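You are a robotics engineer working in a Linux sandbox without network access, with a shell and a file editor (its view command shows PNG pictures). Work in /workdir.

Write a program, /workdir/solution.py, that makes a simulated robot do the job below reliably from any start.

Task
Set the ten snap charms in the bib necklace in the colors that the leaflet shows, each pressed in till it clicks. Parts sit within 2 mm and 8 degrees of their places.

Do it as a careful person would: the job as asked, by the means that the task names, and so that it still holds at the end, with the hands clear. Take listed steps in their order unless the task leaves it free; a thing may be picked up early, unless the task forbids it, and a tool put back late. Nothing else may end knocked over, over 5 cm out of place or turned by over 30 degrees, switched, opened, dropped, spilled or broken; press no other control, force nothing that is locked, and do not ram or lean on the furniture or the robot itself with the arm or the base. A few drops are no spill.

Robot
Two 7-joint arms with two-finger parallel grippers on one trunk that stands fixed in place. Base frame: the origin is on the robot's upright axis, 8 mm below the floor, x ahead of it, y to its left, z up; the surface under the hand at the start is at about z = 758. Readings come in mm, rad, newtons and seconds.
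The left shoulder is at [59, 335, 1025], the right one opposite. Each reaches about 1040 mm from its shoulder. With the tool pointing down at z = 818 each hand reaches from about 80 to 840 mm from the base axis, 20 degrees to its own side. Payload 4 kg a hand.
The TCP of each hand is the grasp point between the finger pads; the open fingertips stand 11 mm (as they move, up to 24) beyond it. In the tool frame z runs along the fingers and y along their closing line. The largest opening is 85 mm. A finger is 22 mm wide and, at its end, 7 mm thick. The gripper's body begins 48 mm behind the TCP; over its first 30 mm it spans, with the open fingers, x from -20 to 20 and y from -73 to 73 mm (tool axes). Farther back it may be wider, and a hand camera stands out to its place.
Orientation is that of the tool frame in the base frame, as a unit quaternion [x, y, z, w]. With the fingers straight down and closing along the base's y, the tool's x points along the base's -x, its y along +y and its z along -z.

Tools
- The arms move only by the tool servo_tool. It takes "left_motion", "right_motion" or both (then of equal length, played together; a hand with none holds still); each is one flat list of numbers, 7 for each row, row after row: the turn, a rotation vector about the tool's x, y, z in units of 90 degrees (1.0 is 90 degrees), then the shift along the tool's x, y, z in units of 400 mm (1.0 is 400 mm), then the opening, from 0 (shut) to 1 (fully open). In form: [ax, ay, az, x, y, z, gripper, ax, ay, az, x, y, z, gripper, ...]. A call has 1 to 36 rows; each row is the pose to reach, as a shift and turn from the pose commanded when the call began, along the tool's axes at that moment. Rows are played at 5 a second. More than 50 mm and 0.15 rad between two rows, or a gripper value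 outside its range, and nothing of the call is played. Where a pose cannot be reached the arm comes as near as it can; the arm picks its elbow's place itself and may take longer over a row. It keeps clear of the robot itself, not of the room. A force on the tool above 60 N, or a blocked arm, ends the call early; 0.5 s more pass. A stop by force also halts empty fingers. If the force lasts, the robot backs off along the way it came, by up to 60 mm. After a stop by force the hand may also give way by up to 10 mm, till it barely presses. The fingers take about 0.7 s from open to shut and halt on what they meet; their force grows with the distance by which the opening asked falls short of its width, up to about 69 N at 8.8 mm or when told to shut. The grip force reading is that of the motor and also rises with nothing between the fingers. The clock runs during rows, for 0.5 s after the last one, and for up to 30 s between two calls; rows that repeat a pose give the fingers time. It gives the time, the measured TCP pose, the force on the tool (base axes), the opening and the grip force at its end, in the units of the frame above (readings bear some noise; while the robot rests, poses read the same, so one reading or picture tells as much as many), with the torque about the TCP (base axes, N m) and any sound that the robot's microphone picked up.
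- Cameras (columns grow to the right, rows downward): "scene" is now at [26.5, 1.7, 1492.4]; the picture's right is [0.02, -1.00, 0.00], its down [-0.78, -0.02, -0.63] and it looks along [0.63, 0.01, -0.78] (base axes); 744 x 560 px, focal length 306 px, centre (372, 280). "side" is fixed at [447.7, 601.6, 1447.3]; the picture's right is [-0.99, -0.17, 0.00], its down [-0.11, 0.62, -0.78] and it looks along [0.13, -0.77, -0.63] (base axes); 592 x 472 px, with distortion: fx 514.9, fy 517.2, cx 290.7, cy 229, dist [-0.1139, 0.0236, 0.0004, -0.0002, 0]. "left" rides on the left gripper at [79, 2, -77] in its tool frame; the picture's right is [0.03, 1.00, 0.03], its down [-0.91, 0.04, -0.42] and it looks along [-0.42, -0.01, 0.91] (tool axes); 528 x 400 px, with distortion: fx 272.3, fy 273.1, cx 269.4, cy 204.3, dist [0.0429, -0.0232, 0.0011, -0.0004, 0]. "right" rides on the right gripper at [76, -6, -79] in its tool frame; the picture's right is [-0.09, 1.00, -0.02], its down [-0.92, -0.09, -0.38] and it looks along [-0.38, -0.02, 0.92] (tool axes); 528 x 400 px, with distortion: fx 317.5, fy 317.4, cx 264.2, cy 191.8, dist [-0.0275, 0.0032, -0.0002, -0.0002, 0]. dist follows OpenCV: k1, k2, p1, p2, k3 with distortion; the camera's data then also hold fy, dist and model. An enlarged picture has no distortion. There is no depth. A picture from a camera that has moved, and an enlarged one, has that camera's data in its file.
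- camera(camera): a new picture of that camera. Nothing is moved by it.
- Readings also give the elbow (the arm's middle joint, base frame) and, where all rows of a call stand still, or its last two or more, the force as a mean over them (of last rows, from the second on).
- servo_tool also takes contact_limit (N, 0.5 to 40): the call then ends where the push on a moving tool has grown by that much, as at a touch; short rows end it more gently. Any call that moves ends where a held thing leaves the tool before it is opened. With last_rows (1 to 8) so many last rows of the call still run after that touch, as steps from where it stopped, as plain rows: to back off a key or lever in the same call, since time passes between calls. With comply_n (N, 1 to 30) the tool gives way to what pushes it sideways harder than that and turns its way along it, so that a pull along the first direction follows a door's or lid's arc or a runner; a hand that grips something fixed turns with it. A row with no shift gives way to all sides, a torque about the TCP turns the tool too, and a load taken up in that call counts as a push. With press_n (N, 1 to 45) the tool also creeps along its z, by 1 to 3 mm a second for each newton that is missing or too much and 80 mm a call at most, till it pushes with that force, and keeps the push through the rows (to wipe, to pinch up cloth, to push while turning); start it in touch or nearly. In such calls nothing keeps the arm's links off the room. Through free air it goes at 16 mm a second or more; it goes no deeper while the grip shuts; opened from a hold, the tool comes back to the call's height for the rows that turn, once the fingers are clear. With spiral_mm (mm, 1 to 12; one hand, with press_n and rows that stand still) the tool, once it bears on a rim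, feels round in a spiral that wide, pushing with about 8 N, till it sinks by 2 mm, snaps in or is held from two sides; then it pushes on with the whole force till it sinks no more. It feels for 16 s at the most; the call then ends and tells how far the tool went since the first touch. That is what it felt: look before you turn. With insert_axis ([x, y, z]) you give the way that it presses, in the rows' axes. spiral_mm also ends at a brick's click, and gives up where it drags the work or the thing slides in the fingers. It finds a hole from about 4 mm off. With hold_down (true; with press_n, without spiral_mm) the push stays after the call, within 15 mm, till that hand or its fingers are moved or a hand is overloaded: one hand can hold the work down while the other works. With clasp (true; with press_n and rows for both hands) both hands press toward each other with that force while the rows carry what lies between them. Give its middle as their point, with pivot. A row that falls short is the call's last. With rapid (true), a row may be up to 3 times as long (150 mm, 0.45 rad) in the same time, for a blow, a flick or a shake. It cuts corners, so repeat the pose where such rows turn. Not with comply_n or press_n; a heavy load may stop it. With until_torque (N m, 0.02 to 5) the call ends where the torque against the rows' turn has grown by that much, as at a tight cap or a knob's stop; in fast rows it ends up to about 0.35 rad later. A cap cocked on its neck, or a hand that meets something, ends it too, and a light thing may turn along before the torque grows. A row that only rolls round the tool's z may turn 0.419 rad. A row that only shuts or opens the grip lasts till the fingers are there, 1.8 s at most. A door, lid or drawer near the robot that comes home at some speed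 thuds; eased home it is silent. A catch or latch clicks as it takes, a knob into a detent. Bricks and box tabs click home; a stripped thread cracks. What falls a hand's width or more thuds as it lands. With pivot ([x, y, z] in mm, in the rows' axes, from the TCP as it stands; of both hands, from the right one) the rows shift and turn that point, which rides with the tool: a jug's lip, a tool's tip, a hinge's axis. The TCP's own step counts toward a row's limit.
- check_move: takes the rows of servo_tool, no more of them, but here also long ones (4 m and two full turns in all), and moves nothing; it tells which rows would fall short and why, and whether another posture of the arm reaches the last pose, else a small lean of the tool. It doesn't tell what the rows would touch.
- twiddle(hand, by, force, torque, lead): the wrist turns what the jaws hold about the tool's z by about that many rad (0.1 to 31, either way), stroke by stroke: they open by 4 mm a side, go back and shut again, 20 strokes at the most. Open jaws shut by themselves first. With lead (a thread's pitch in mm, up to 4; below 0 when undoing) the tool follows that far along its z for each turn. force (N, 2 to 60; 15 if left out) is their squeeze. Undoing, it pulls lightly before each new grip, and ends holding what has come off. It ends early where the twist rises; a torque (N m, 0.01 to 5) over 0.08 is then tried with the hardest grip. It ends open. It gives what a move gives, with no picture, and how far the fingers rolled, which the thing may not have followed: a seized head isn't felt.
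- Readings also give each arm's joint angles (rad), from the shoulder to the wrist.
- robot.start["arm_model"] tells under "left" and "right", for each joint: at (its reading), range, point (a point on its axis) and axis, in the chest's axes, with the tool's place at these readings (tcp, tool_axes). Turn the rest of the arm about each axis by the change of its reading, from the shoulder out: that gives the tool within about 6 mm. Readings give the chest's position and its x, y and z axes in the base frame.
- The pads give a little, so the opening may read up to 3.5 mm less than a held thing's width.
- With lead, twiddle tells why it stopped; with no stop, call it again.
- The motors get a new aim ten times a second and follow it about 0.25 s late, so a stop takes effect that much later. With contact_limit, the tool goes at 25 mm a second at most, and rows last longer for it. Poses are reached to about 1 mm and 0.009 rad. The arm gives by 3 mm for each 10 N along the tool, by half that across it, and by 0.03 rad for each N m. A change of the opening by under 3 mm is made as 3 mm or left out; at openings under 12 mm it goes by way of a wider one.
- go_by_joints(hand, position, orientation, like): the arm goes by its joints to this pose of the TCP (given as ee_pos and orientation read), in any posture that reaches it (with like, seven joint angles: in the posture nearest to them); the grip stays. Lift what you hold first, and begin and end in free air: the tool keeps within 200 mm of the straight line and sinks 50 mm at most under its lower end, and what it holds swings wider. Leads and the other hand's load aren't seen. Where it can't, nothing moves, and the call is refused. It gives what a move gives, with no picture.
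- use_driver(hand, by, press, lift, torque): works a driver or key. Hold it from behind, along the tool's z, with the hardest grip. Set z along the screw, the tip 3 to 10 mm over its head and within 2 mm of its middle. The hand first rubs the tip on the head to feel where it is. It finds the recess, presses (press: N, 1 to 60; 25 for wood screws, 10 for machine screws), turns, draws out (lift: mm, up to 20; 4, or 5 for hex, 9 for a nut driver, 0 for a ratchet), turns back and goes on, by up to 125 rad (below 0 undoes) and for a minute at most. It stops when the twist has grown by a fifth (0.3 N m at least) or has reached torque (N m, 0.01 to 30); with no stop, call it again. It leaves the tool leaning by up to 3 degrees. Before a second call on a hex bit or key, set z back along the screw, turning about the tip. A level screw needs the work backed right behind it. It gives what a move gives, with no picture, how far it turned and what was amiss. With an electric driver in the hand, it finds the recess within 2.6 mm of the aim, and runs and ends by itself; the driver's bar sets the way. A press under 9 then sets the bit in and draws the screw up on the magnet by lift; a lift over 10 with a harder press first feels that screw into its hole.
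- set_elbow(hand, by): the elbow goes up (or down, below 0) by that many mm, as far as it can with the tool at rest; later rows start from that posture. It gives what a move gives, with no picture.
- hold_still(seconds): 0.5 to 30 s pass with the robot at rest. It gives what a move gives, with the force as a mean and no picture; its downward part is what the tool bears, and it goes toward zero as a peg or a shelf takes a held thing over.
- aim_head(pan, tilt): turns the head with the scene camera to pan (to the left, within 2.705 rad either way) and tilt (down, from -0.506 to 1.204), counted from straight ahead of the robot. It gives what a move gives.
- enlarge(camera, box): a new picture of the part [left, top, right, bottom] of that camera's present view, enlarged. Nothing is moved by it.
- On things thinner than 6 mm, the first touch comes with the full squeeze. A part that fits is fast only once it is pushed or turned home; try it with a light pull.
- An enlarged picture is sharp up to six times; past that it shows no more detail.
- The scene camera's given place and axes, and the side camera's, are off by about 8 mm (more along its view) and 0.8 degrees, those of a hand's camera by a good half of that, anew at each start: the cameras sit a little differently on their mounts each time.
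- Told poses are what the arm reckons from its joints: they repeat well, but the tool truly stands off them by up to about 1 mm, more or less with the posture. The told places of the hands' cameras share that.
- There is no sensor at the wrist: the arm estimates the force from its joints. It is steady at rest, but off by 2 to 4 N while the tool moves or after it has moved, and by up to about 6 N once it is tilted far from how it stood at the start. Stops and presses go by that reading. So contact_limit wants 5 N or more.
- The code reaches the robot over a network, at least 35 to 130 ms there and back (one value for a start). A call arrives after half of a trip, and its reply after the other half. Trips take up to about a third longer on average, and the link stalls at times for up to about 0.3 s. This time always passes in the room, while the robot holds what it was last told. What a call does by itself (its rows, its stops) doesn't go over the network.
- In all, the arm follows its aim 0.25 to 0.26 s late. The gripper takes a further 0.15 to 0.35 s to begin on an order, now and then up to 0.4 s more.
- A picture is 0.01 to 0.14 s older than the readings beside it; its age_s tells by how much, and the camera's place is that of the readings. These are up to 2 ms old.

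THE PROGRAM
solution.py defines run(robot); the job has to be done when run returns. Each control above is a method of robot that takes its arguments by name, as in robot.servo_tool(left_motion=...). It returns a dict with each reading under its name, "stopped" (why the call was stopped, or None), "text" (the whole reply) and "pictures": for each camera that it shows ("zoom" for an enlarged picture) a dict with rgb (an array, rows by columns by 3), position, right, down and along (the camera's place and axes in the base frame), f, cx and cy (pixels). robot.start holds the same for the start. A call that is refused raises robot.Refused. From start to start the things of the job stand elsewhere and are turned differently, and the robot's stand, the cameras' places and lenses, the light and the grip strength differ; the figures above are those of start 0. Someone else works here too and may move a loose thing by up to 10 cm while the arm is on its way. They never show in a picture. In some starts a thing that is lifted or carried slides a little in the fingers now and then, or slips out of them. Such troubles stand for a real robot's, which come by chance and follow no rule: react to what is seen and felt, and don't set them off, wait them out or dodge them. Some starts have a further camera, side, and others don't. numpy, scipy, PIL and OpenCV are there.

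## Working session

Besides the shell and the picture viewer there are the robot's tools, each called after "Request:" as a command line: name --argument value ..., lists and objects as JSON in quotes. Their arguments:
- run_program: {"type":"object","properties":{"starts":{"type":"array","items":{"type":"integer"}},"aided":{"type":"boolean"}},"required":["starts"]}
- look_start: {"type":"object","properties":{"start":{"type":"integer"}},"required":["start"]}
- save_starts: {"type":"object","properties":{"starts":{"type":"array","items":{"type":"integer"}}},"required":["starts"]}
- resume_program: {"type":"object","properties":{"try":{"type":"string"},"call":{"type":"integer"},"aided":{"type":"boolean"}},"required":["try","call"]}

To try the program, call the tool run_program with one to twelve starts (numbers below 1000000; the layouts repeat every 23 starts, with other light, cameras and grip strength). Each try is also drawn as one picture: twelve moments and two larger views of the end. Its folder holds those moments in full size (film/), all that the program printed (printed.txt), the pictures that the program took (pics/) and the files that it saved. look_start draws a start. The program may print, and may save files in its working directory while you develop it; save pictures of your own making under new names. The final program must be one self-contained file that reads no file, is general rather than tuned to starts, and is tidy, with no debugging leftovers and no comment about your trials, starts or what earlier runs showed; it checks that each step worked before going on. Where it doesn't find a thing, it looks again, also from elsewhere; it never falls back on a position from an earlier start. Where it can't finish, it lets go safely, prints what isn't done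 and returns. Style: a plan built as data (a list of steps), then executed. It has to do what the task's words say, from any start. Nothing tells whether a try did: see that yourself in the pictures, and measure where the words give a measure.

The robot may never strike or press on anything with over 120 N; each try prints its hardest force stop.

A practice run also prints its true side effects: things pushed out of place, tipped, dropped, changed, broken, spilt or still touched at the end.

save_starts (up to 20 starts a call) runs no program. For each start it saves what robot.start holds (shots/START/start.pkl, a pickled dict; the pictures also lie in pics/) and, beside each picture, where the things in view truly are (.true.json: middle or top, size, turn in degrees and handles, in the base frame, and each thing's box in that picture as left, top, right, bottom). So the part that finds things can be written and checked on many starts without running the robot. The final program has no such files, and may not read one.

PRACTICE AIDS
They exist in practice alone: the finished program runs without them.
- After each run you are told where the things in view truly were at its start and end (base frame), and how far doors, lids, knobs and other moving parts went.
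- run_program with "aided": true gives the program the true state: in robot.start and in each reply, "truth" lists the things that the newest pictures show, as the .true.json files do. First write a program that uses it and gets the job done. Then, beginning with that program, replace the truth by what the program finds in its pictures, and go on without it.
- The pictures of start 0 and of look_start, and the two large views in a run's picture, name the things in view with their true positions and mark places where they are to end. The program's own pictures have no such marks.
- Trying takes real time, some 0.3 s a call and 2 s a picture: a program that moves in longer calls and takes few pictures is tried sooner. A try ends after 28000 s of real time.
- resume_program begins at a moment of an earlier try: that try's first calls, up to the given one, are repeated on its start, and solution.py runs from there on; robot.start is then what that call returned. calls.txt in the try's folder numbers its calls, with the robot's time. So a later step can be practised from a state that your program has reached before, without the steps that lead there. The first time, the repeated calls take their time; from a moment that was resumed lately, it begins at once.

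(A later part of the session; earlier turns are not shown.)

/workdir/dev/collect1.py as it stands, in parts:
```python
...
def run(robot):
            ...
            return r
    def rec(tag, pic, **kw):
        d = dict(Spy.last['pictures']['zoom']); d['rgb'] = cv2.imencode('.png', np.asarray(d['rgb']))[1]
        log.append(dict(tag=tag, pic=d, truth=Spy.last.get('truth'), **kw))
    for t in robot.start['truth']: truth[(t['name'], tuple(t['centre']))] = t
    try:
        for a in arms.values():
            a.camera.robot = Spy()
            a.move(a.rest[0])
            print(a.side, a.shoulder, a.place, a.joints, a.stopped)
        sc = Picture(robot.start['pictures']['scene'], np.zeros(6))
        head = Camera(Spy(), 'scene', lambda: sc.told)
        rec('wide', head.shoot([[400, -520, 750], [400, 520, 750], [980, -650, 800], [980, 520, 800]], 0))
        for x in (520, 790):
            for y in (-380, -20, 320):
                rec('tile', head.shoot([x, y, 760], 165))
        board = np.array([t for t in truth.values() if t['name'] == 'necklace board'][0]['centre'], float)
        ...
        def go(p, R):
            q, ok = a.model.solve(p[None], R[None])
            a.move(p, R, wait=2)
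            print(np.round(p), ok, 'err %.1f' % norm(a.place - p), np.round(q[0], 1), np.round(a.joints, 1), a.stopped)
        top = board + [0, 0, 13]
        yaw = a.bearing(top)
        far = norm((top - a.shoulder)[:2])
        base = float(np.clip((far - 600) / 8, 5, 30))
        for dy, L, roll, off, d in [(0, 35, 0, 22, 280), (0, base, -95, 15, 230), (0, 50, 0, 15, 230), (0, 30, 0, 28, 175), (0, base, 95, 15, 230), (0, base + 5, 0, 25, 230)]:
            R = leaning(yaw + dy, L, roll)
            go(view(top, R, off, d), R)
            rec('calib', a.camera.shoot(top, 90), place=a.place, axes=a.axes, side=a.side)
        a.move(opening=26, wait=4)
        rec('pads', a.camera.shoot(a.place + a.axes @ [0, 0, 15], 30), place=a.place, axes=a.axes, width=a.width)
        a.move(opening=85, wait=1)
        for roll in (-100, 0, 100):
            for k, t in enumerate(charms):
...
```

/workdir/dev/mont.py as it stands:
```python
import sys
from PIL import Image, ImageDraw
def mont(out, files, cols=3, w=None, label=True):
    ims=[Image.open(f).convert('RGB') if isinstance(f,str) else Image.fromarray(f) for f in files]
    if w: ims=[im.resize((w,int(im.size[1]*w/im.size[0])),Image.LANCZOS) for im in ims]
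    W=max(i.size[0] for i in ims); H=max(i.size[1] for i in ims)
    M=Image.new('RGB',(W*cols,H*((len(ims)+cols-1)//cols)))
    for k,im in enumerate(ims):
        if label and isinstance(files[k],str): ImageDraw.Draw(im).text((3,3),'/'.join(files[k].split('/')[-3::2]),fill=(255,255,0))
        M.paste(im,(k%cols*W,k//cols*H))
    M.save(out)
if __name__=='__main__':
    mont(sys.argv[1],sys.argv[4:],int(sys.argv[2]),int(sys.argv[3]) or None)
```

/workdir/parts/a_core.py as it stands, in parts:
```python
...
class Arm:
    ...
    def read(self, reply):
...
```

Request:
run_program --starts '[0,4]' --aided true

```text
start 0: the program ran to its end; ended at 111 s after 95 calls; force stops 0; side effects: none; picture: runs/015_start0/film.png
truly, at the start (base frame, mm): necklace board middle [593.0, -128.0, 770.0], turned 61.0 degrees; snap charm middle [607.0, 83.0, 780.0], turned -94.0 degrees; snap charm middle [684.0, 163.0, 765.0], turned -30.0 degrees; snap charm middle [670.0, 204.0, 765.0], turned 166.0 degrees; snap charm middle [755.0, 75.0, 765.0], turned -29.0 degrees; snap charm middle [667.0, 63.0, 778.0], turned 138.0 degrees; snap charm middle [569.0, 86.0, 780.0], turned -94.0 degrees; snap charm middle [697.0, 93.0, 778.0], turned -9.0 degrees; snap charm middle [727.0, 168.0, 765.0], turned -172.0 degrees; snap charm middle [727.0, 37.0, 765.0], turned 38.0 degrees; snap charm middle [644.0, 97.0, 778.0], turned 14.0 degrees; leaflet middle [832.0, -280.0, 953.0], turned -100.0 degrees; charm holder middle [646.0, 100.0, 767.0], turned -94.0 degrees; label printer print button middle [868.0, -89.0, 846.0], slid to -0.0 (shut 0.0, open 2.0); label printer power button middle [878.0, -22.0, 846.0], slid to -0.0 (shut 0.0, open 2.0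)
truly, at the end (base frame, mm): necklace board middle [568.0, -191.0, 770.0], turned 60.0 degrees; snap charm middle [607.0, 83.0, 780.0], turned -94.0 degrees; snap charm middle [684.0, 163.0, 765.0], turned -30.0 degrees; snap charm middle [670.0, 204.0, 765.0], turned 166.0 degrees; snap charm middle [755.0, 75.0, 765.0], turned -29.0 degrees; snap charm middle [667.0, 63.0, 778.0], turned 138.0 degrees; snap charm middle [569.0, 86.0, 780.0], turned -94.0 degrees; snap charm middle [697.0, 93.0, 778.0], turned -9.0 degrees; snap charm middle [727.0, 168.0, 765.0], turned -172.0 degrees; snap charm middle [727.0, 37.0, 765.0], turned 38.0 degrees; snap charm middle [644.0, 97.0, 778.0], turned 14.0 degrees; charm holder middle [646.0, 100.0, 767.0], turned -94.0 degrees; label printer power button middle [878.0, -22.0, 846.0], slid to -0.0 (shut 0.0, open 2.0); label printer print button middle [868.0, -89.0, 846.0], slid to -0.0 (shut 0.0, open 2.0); bracelet sleeve middle [561.0, -632.0, 764.0], turned -98.0 degrees; label printer middle [891.0, -59.0, 801.0], turned -98.0 degrees
truly, parts that move: label printer print button slides from 0 (shut) to 2 (open) mm: -0 at the start, -0 to -0 on the way, -0 at the end; label printer power button slides from 0 (shut) to 2 (open) mm: -0 at the start, -0 to -0 on the way, -0 at the end; seal embosser handle turns from 0 (shut) to 18 (open) degrees: -0 at the start, -0 to -0 on the way, -0 at the end; label printer lid turns from 0 (shut) to 100 (open) degrees: -0 at the start, -0 to -0 on the way, -0 at the end

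start 4: the program ran to its end; ended at 101 s after 95 calls; force stops 0; side effects: none; picture: runs/015_start4/film.png
truly, at the start (base frame, mm): necklace board middle [577.0, -209.0, 770.0], turned 129.0 degrees; snap charm middle [533.0, 17.0, 781.0], turned -108.0 degrees; snap charm middle [603.0, 20.0, 776.0], turned 16.0 degrees; snap charm middle [710.0, 52.0, 776.0], turned 66.0 degrees; snap charm middle [624.0, 74.0, 764.0], turned -66.0 degrees; snap charm middle [578.0, -19.0, 777.0], turned -86.0 degrees; snap charm middle [618.0, -16.0, 777.0], turned -86.0 degrees; snap charm middle [670.0, 13.0, 776.0], turned 135.0 degrees; snap charm middle [628.0, 130.0, 764.0], turned 112.0 degrees; snap charm middle [580.0, 80.0, 764.0], turned 101.0 degrees; snap charm middle [548.0, -39.0, 776.0], turned -10.0 degrees; charm holder middle [616.0, 6.0, 765.0], turned -86.0 degrees; order slip middle [578.0, 364.0, 757.0], turned -90.0 degrees
truly, at the end (base frame, mm): necklace board middle [577.0, -209.0, 770.0], turned 129.0 degrees; snap charm middle [533.0, 17.0, 781.0], turned -108.0 degrees; snap charm middle [603.0, 20.0, 776.0], turned 16.0 degrees; snap charm middle [710.0, 52.0, 776.0], turned 66.0 degrees; snap charm middle [624.0, 74.0, 764.0], turned -66.0 degrees; snap charm middle [578.0, -19.0, 777.0], turned -86.0 degrees; snap charm middle [618.0, -16.0, 777.0], turned -86.0 degrees; snap charm middle [670.0, 13.0, 776.0], turned 135.0 degrees; snap charm middle [628.0, 130.0, 764.0], turned 112.0 degrees; snap charm middle [580.0, 80.0, 764.0], turned 101.0 degrees; snap charm middle [548.0, -39.0, 776.0], turned -10.0 degrees; charm holder middle [616.0, 6.0, 765.0], turned -86.0 degrees; label printer print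 button middle [854.0, -143.0, 844.0], slid to -0.0 (shut 0.0, open 2.0); label printer power button middle [854.0, -75.0, 844.0], slid to -0.0 (shut 0.0, open 2.0); flower brooch middle [573.0, 474.0, 760.0], turned -180.0 degrees; order slip middle [578.0, 364.0, 757.0], turned -90.0 degrees
truly, parts that move: label printer print button slides from 0 (shut) to 2 (open) mm: -0 at the start, -0 to -0 on the way, -0 at the end; label printer power button slides from 0 (shut) to 2 (open) mm: -0 at the start, -0 to -0 on the way, -0 at the end; label printer lid turns from 0 (shut) to 100 (open) degrees: -0 at the start, -0 to -0 on the way, -0 at the end; seal embosser handle turns from 0 (shut) to 18 (open) degrees: -0 at the start, -0 to -0 on the way, -0 at the end
```

```bash
cd /workdir && grep -v '^$' runs/015_start4/printed.txt | cut -c1-150 | sed -n '1,13p;20,22p;30,33p'; cat > dev/data.py <<'EOF'
import pickle, glob, sys, os, importlib.util, numpy as np, cv2
sys.path.insert(0,'/workdir/dev')
from mont import mont
def build(parts):
    src=''.join(open(f).read() for f in sorted(glob.glob('/workdir/parts/*.py')) if os.path.basename(f)[0] in parts)
    open('/workdir/dev/_built.py','w').write(src)
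    import _built
    return _built
def load(run):
    f=run if isinstance(run,str) else sorted(glob.glob(f'/workdir/runs/*_start{run}/data.pkl'))[0]
    d=pickle.load(open(f,'rb'))
    for e in d['log']: e['pic']['rgb']=cv2.imdecode(e['pic']['rgb'],1)
    return d
def starts(): return sorted({int(f.split('start')[1].split('/')[0]) for f in glob.glob('/workdir/runs/*/data.pkl')})
def u8(x): return np.clip(x,0,255).astype(np.uint8)
def label(im,t,col=(255,255,0),y=14,s=.5):
    im=np.ascontiguousarray(u8(im)); cv2.putText(im,str(t),(2,y),0,s,(0,0,0),3); cv2.putText(im,str(t),(2,y),0,s,col,1); return im
EOF
python3 - <<'EOF'
import sys; sys.path.insert(0,'/workdir/dev')
from data import *
d=load(4)
mont('/workdir/view/a.png',[e['pic']['rgb'] for e in d['log'] if e['tag']!='charm'],5,380)
mont('/workdir/view/b.png',[e['pic']['rgb'] for e in d['log'] if e['tag']=='charm'],10,190)
print([(e['tag'],round(e['pic']['f'])) for e in d['log'][:19]])
EOF
```

```text
left [  60.2323  335.4301 1024.8   ] [ 350.1  425.3 1054.6] [-1.6    0.347 -1.641  1.803  0.354  1.375  3.026] None
right [  58.4675  -334.97095 1024.8    ] [ 348.4 -425.1 1054. ] [-1.62   0.323 -1.628  1.808  0.328  1.363  3.061] None
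swing [ 348.2 -425.  1054.5] [-0.22  -0.129  0.087  1.965  0.016  1.133  0.005]
[ 495. -224.  941.] [ True] err 2.0 [ 0.2  0.2 -0.   2.3  0.1  0.1 -0.1] [ 0.1  0.2 -0.1  2.3  0.2  0.1 -0.1] None
[ 568. -235.  922.] [ True] err 1.4 [-0.2  0.6 -0.6  1.5  0.4  1.   1.4] [-0.2  0.6 -0.7  1.5  0.5  1.   1.3] None
[ 458. -234.  855.] [False] err 24.6 [-0.1  0.4 -0.4  2.3 -0.1 -0.9  0.2] [-0.5  0.6 -0.7  2.5 -0.2 -0.6  0.8] None
[ 541. -213.  845.] [ True] err 0.7 [ 0.2  0.5 -0.   2.2  0.  -0.1 -0. ] [ 0.1  0.5 -0.1  2.2 -0.7 -0.1  0.8] None
[ 566. -189.  923.] [ True] err 1.0 [ 0.6  0.6  0.5  1.5 -0.3  1.  -1.4] [ 0.9  0.8  1.1  1.5 -0.8  1.2 -1.1] None
[ 569. -207.  910.] [ True] err 0.7 [ 0.2  0.5 -0.1  1.6  0.   0.8 -0. ] [ 0.7  0.6  0.7  1.7 -0.5  0.9  0.4] None
[434.  59. 926.] [ True] err 1.8 [ 0.5  0.5 -0.6  1.7  0.6  0.7  1.1] [ 1.   0.5  0.2  1.7 -0.   0.6  1.6] None
[434.  59. 876.] [ True] err 1.1 [ 0.5  0.6 -0.5  1.8  0.7  0.6  1. ] [ 1.   0.5  0.2  1.8 -0.   0.5  1.6] None
[498.  63. 865.] [ True] err 0.9 [ 0.5  0.6 -0.4  1.8  0.7  0.4  0.9] [ 0.9  0.6  0.2  1.8 -0.   0.3  1.6] None
[595.  92. 852.] [ True] err 0.9 [ 0.6  0.8 -0.1  1.6  0.8  0.2  0.8] [ 0.8  0.8  0.2  1.6 -0.   0.2  1.6] None
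[456.  14. 873.] [ True] err 0.3 [ 0.4  0.6 -0.5  1.8  0.6  0.6  1. ] [ 0.9  0.5  0.2  1.8 -0.1  0.5  1.7] None
[502.  -1. 895.] [ True] err 0.4 [ 0.6  0.5 -0.   2.   0.1  0.  -0.1] [ 0.7  0.5  0.1  2.  -0.9  0.   0.9] None
[502.  -1. 845.] [ True] err 0.4 [ 0.6  0.6  0.   2.1  0.  -0.1 -0. ] [ 0.4  0.6 -0.3  2.1 -0.8 -0.2  0.8] None
[549.  61. 828.] [ True] err 0.8 [ 0.7  0.7  0.   1.8  0.1 -0.  -0.1] [ 0.6  0.7 -0.1  1.8 -0.9 -0.   0.9] None
[515. -54. 840.] [ True] err 1.6 [ 0.5  0.6  0.   2.2  0.  -0.2 -0. ] [ 0.3  0.6 -0.3  2.1 -0.7 -0.3  0.8] None
[552. -87. 929.] [ True] err 0.5 [ 0.6  0.5  0.3  1.7 -0.4  0.7 -1.2] [ 1.1  0.6  1.1  1.7 -0.9  0.9 -0.8] None
[552. -87. 879.] [ True] err 0.9 [ 0.6  0.6  0.3  1.8 -0.4  0.5 -1.2] [ 1.   0.7  1.   1.8 -1.   0.8 -0.7] None
[('wide', 576), ('tile', 1577), ('tile', 1484), ('tile', 1391), ('tile', 1855), ('tile', 1763), ('tile', 1669), ('board', 1737), ('holder', 1358), ('leaflet', 1774), ('calib', 623), ('calib', 499), ('calib', 494), ('calib', 388), ('calib', 501), ('calib', 513), ('pads', 821), ('charm', 1555), ('charm', 1556)]
```

View /workdir/view/a.png

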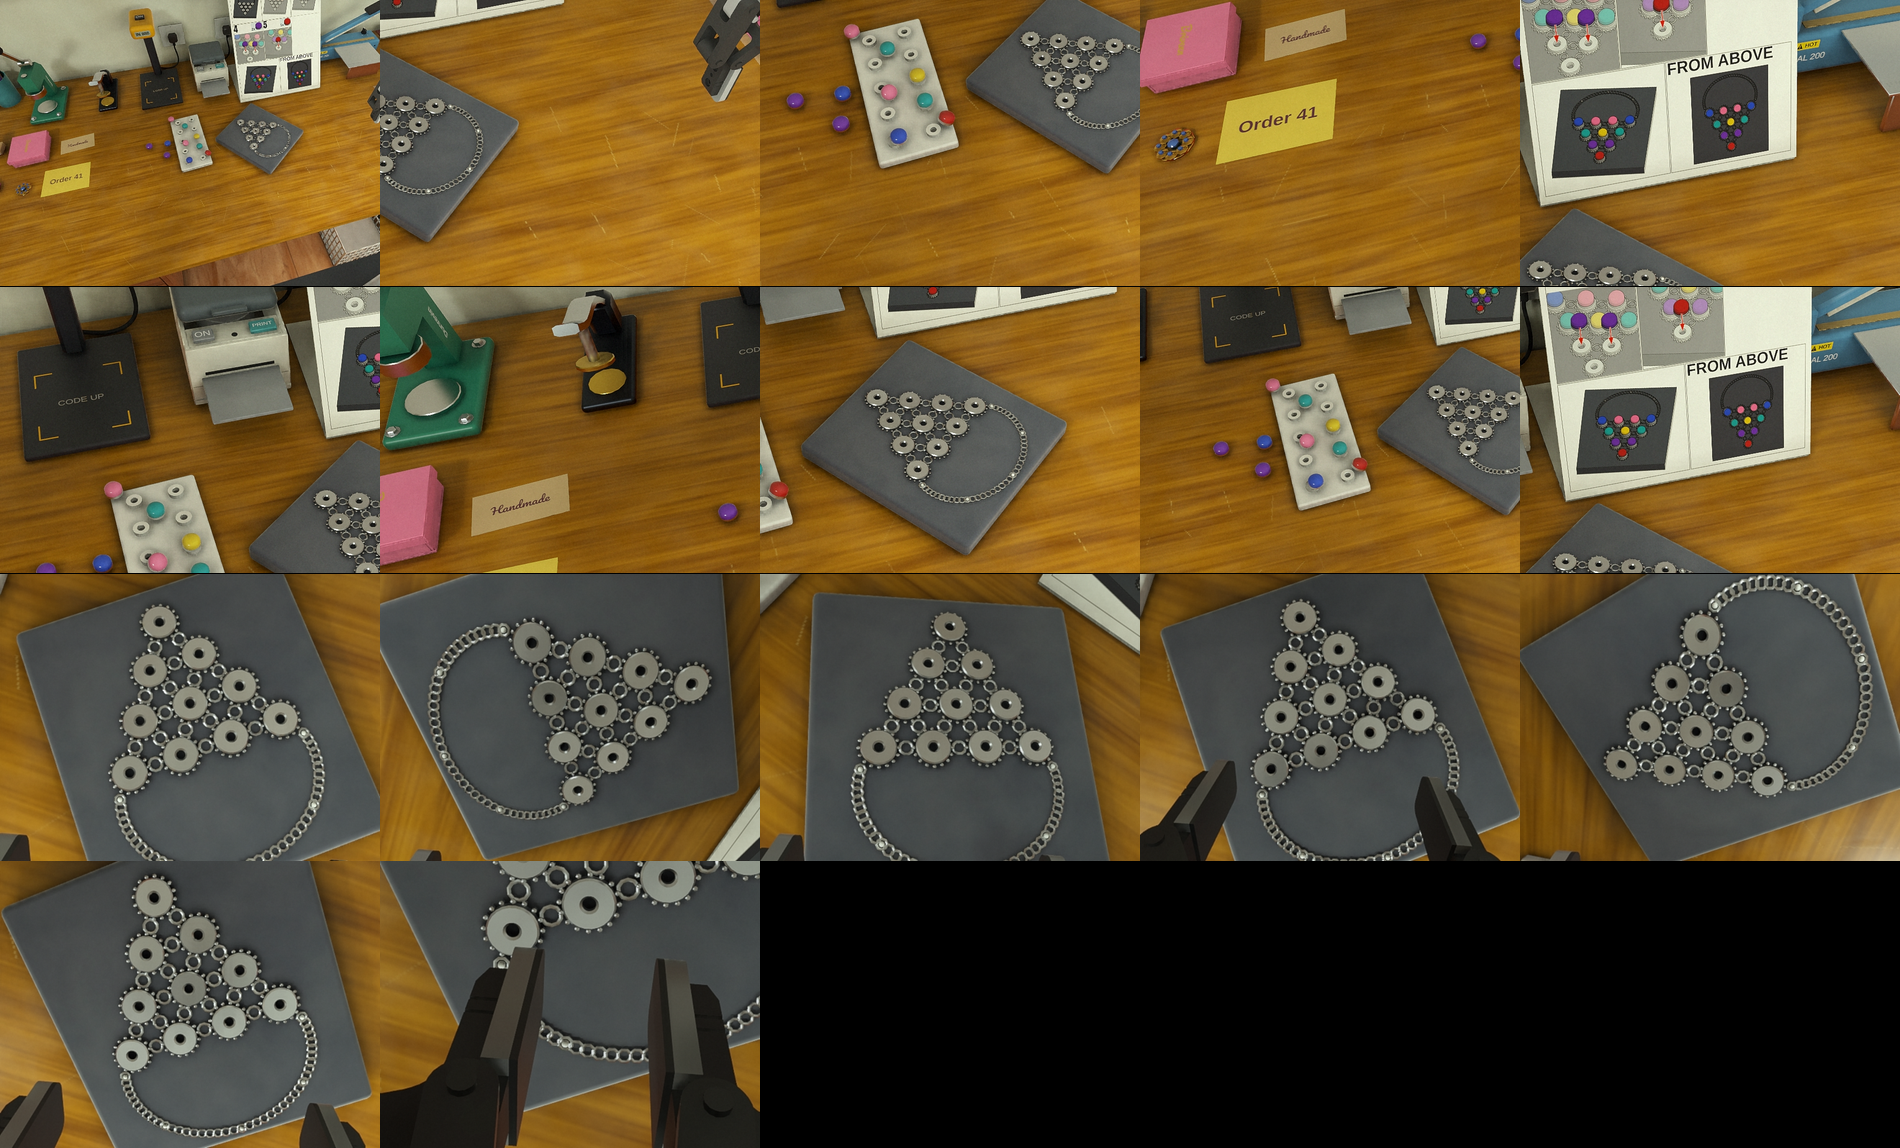

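View /workdir/view/b.png

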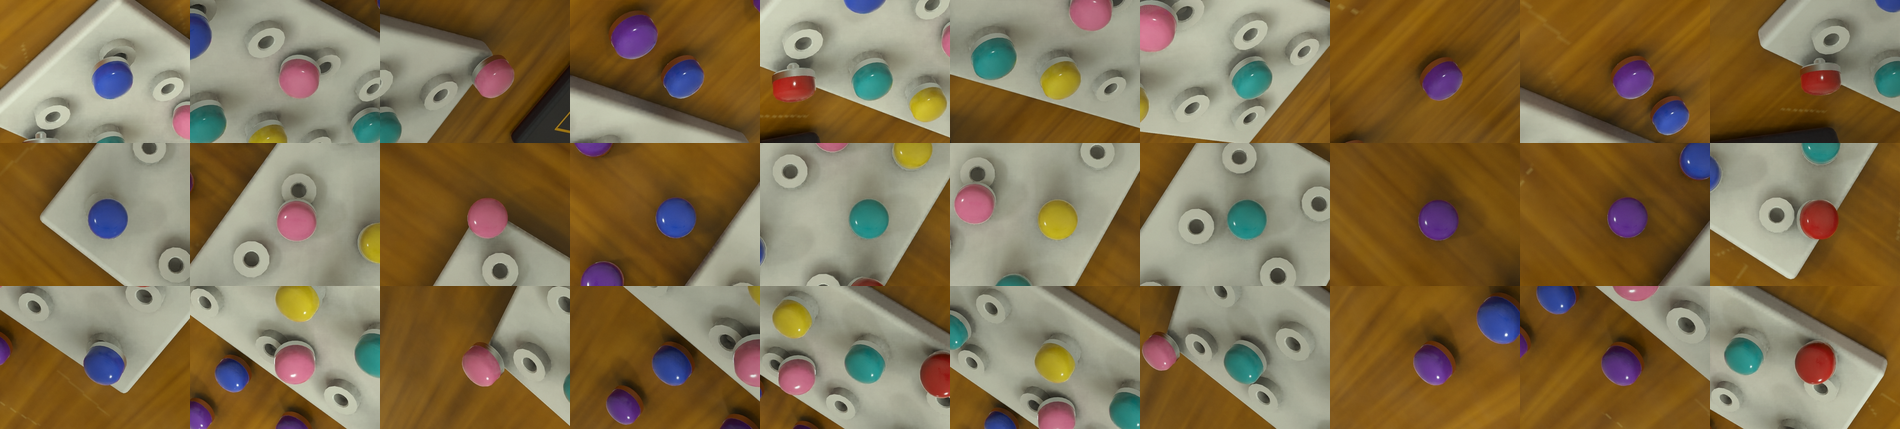

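```bash
cd /workdir && sed -i 's/a.move(a.rest\[0\])/a.swing(*a.rest)/; /^        a.swing(\*a.rest)$/d; s/(0, 50, 0, 15, 230)/(0, base + 25, 0, 8, 230)/; s/(0, 35, 0, 22, 280)/(0, base + 15, 0, 22, 280)/' dev/collect1.py && cat parts/a_core.py dev/collect1.py > solution.py; grep -n swing dev/collect1.py
```

```text
23:            a.swing(*a.rest)
39:        print('swing', a.place, a.joints)
```

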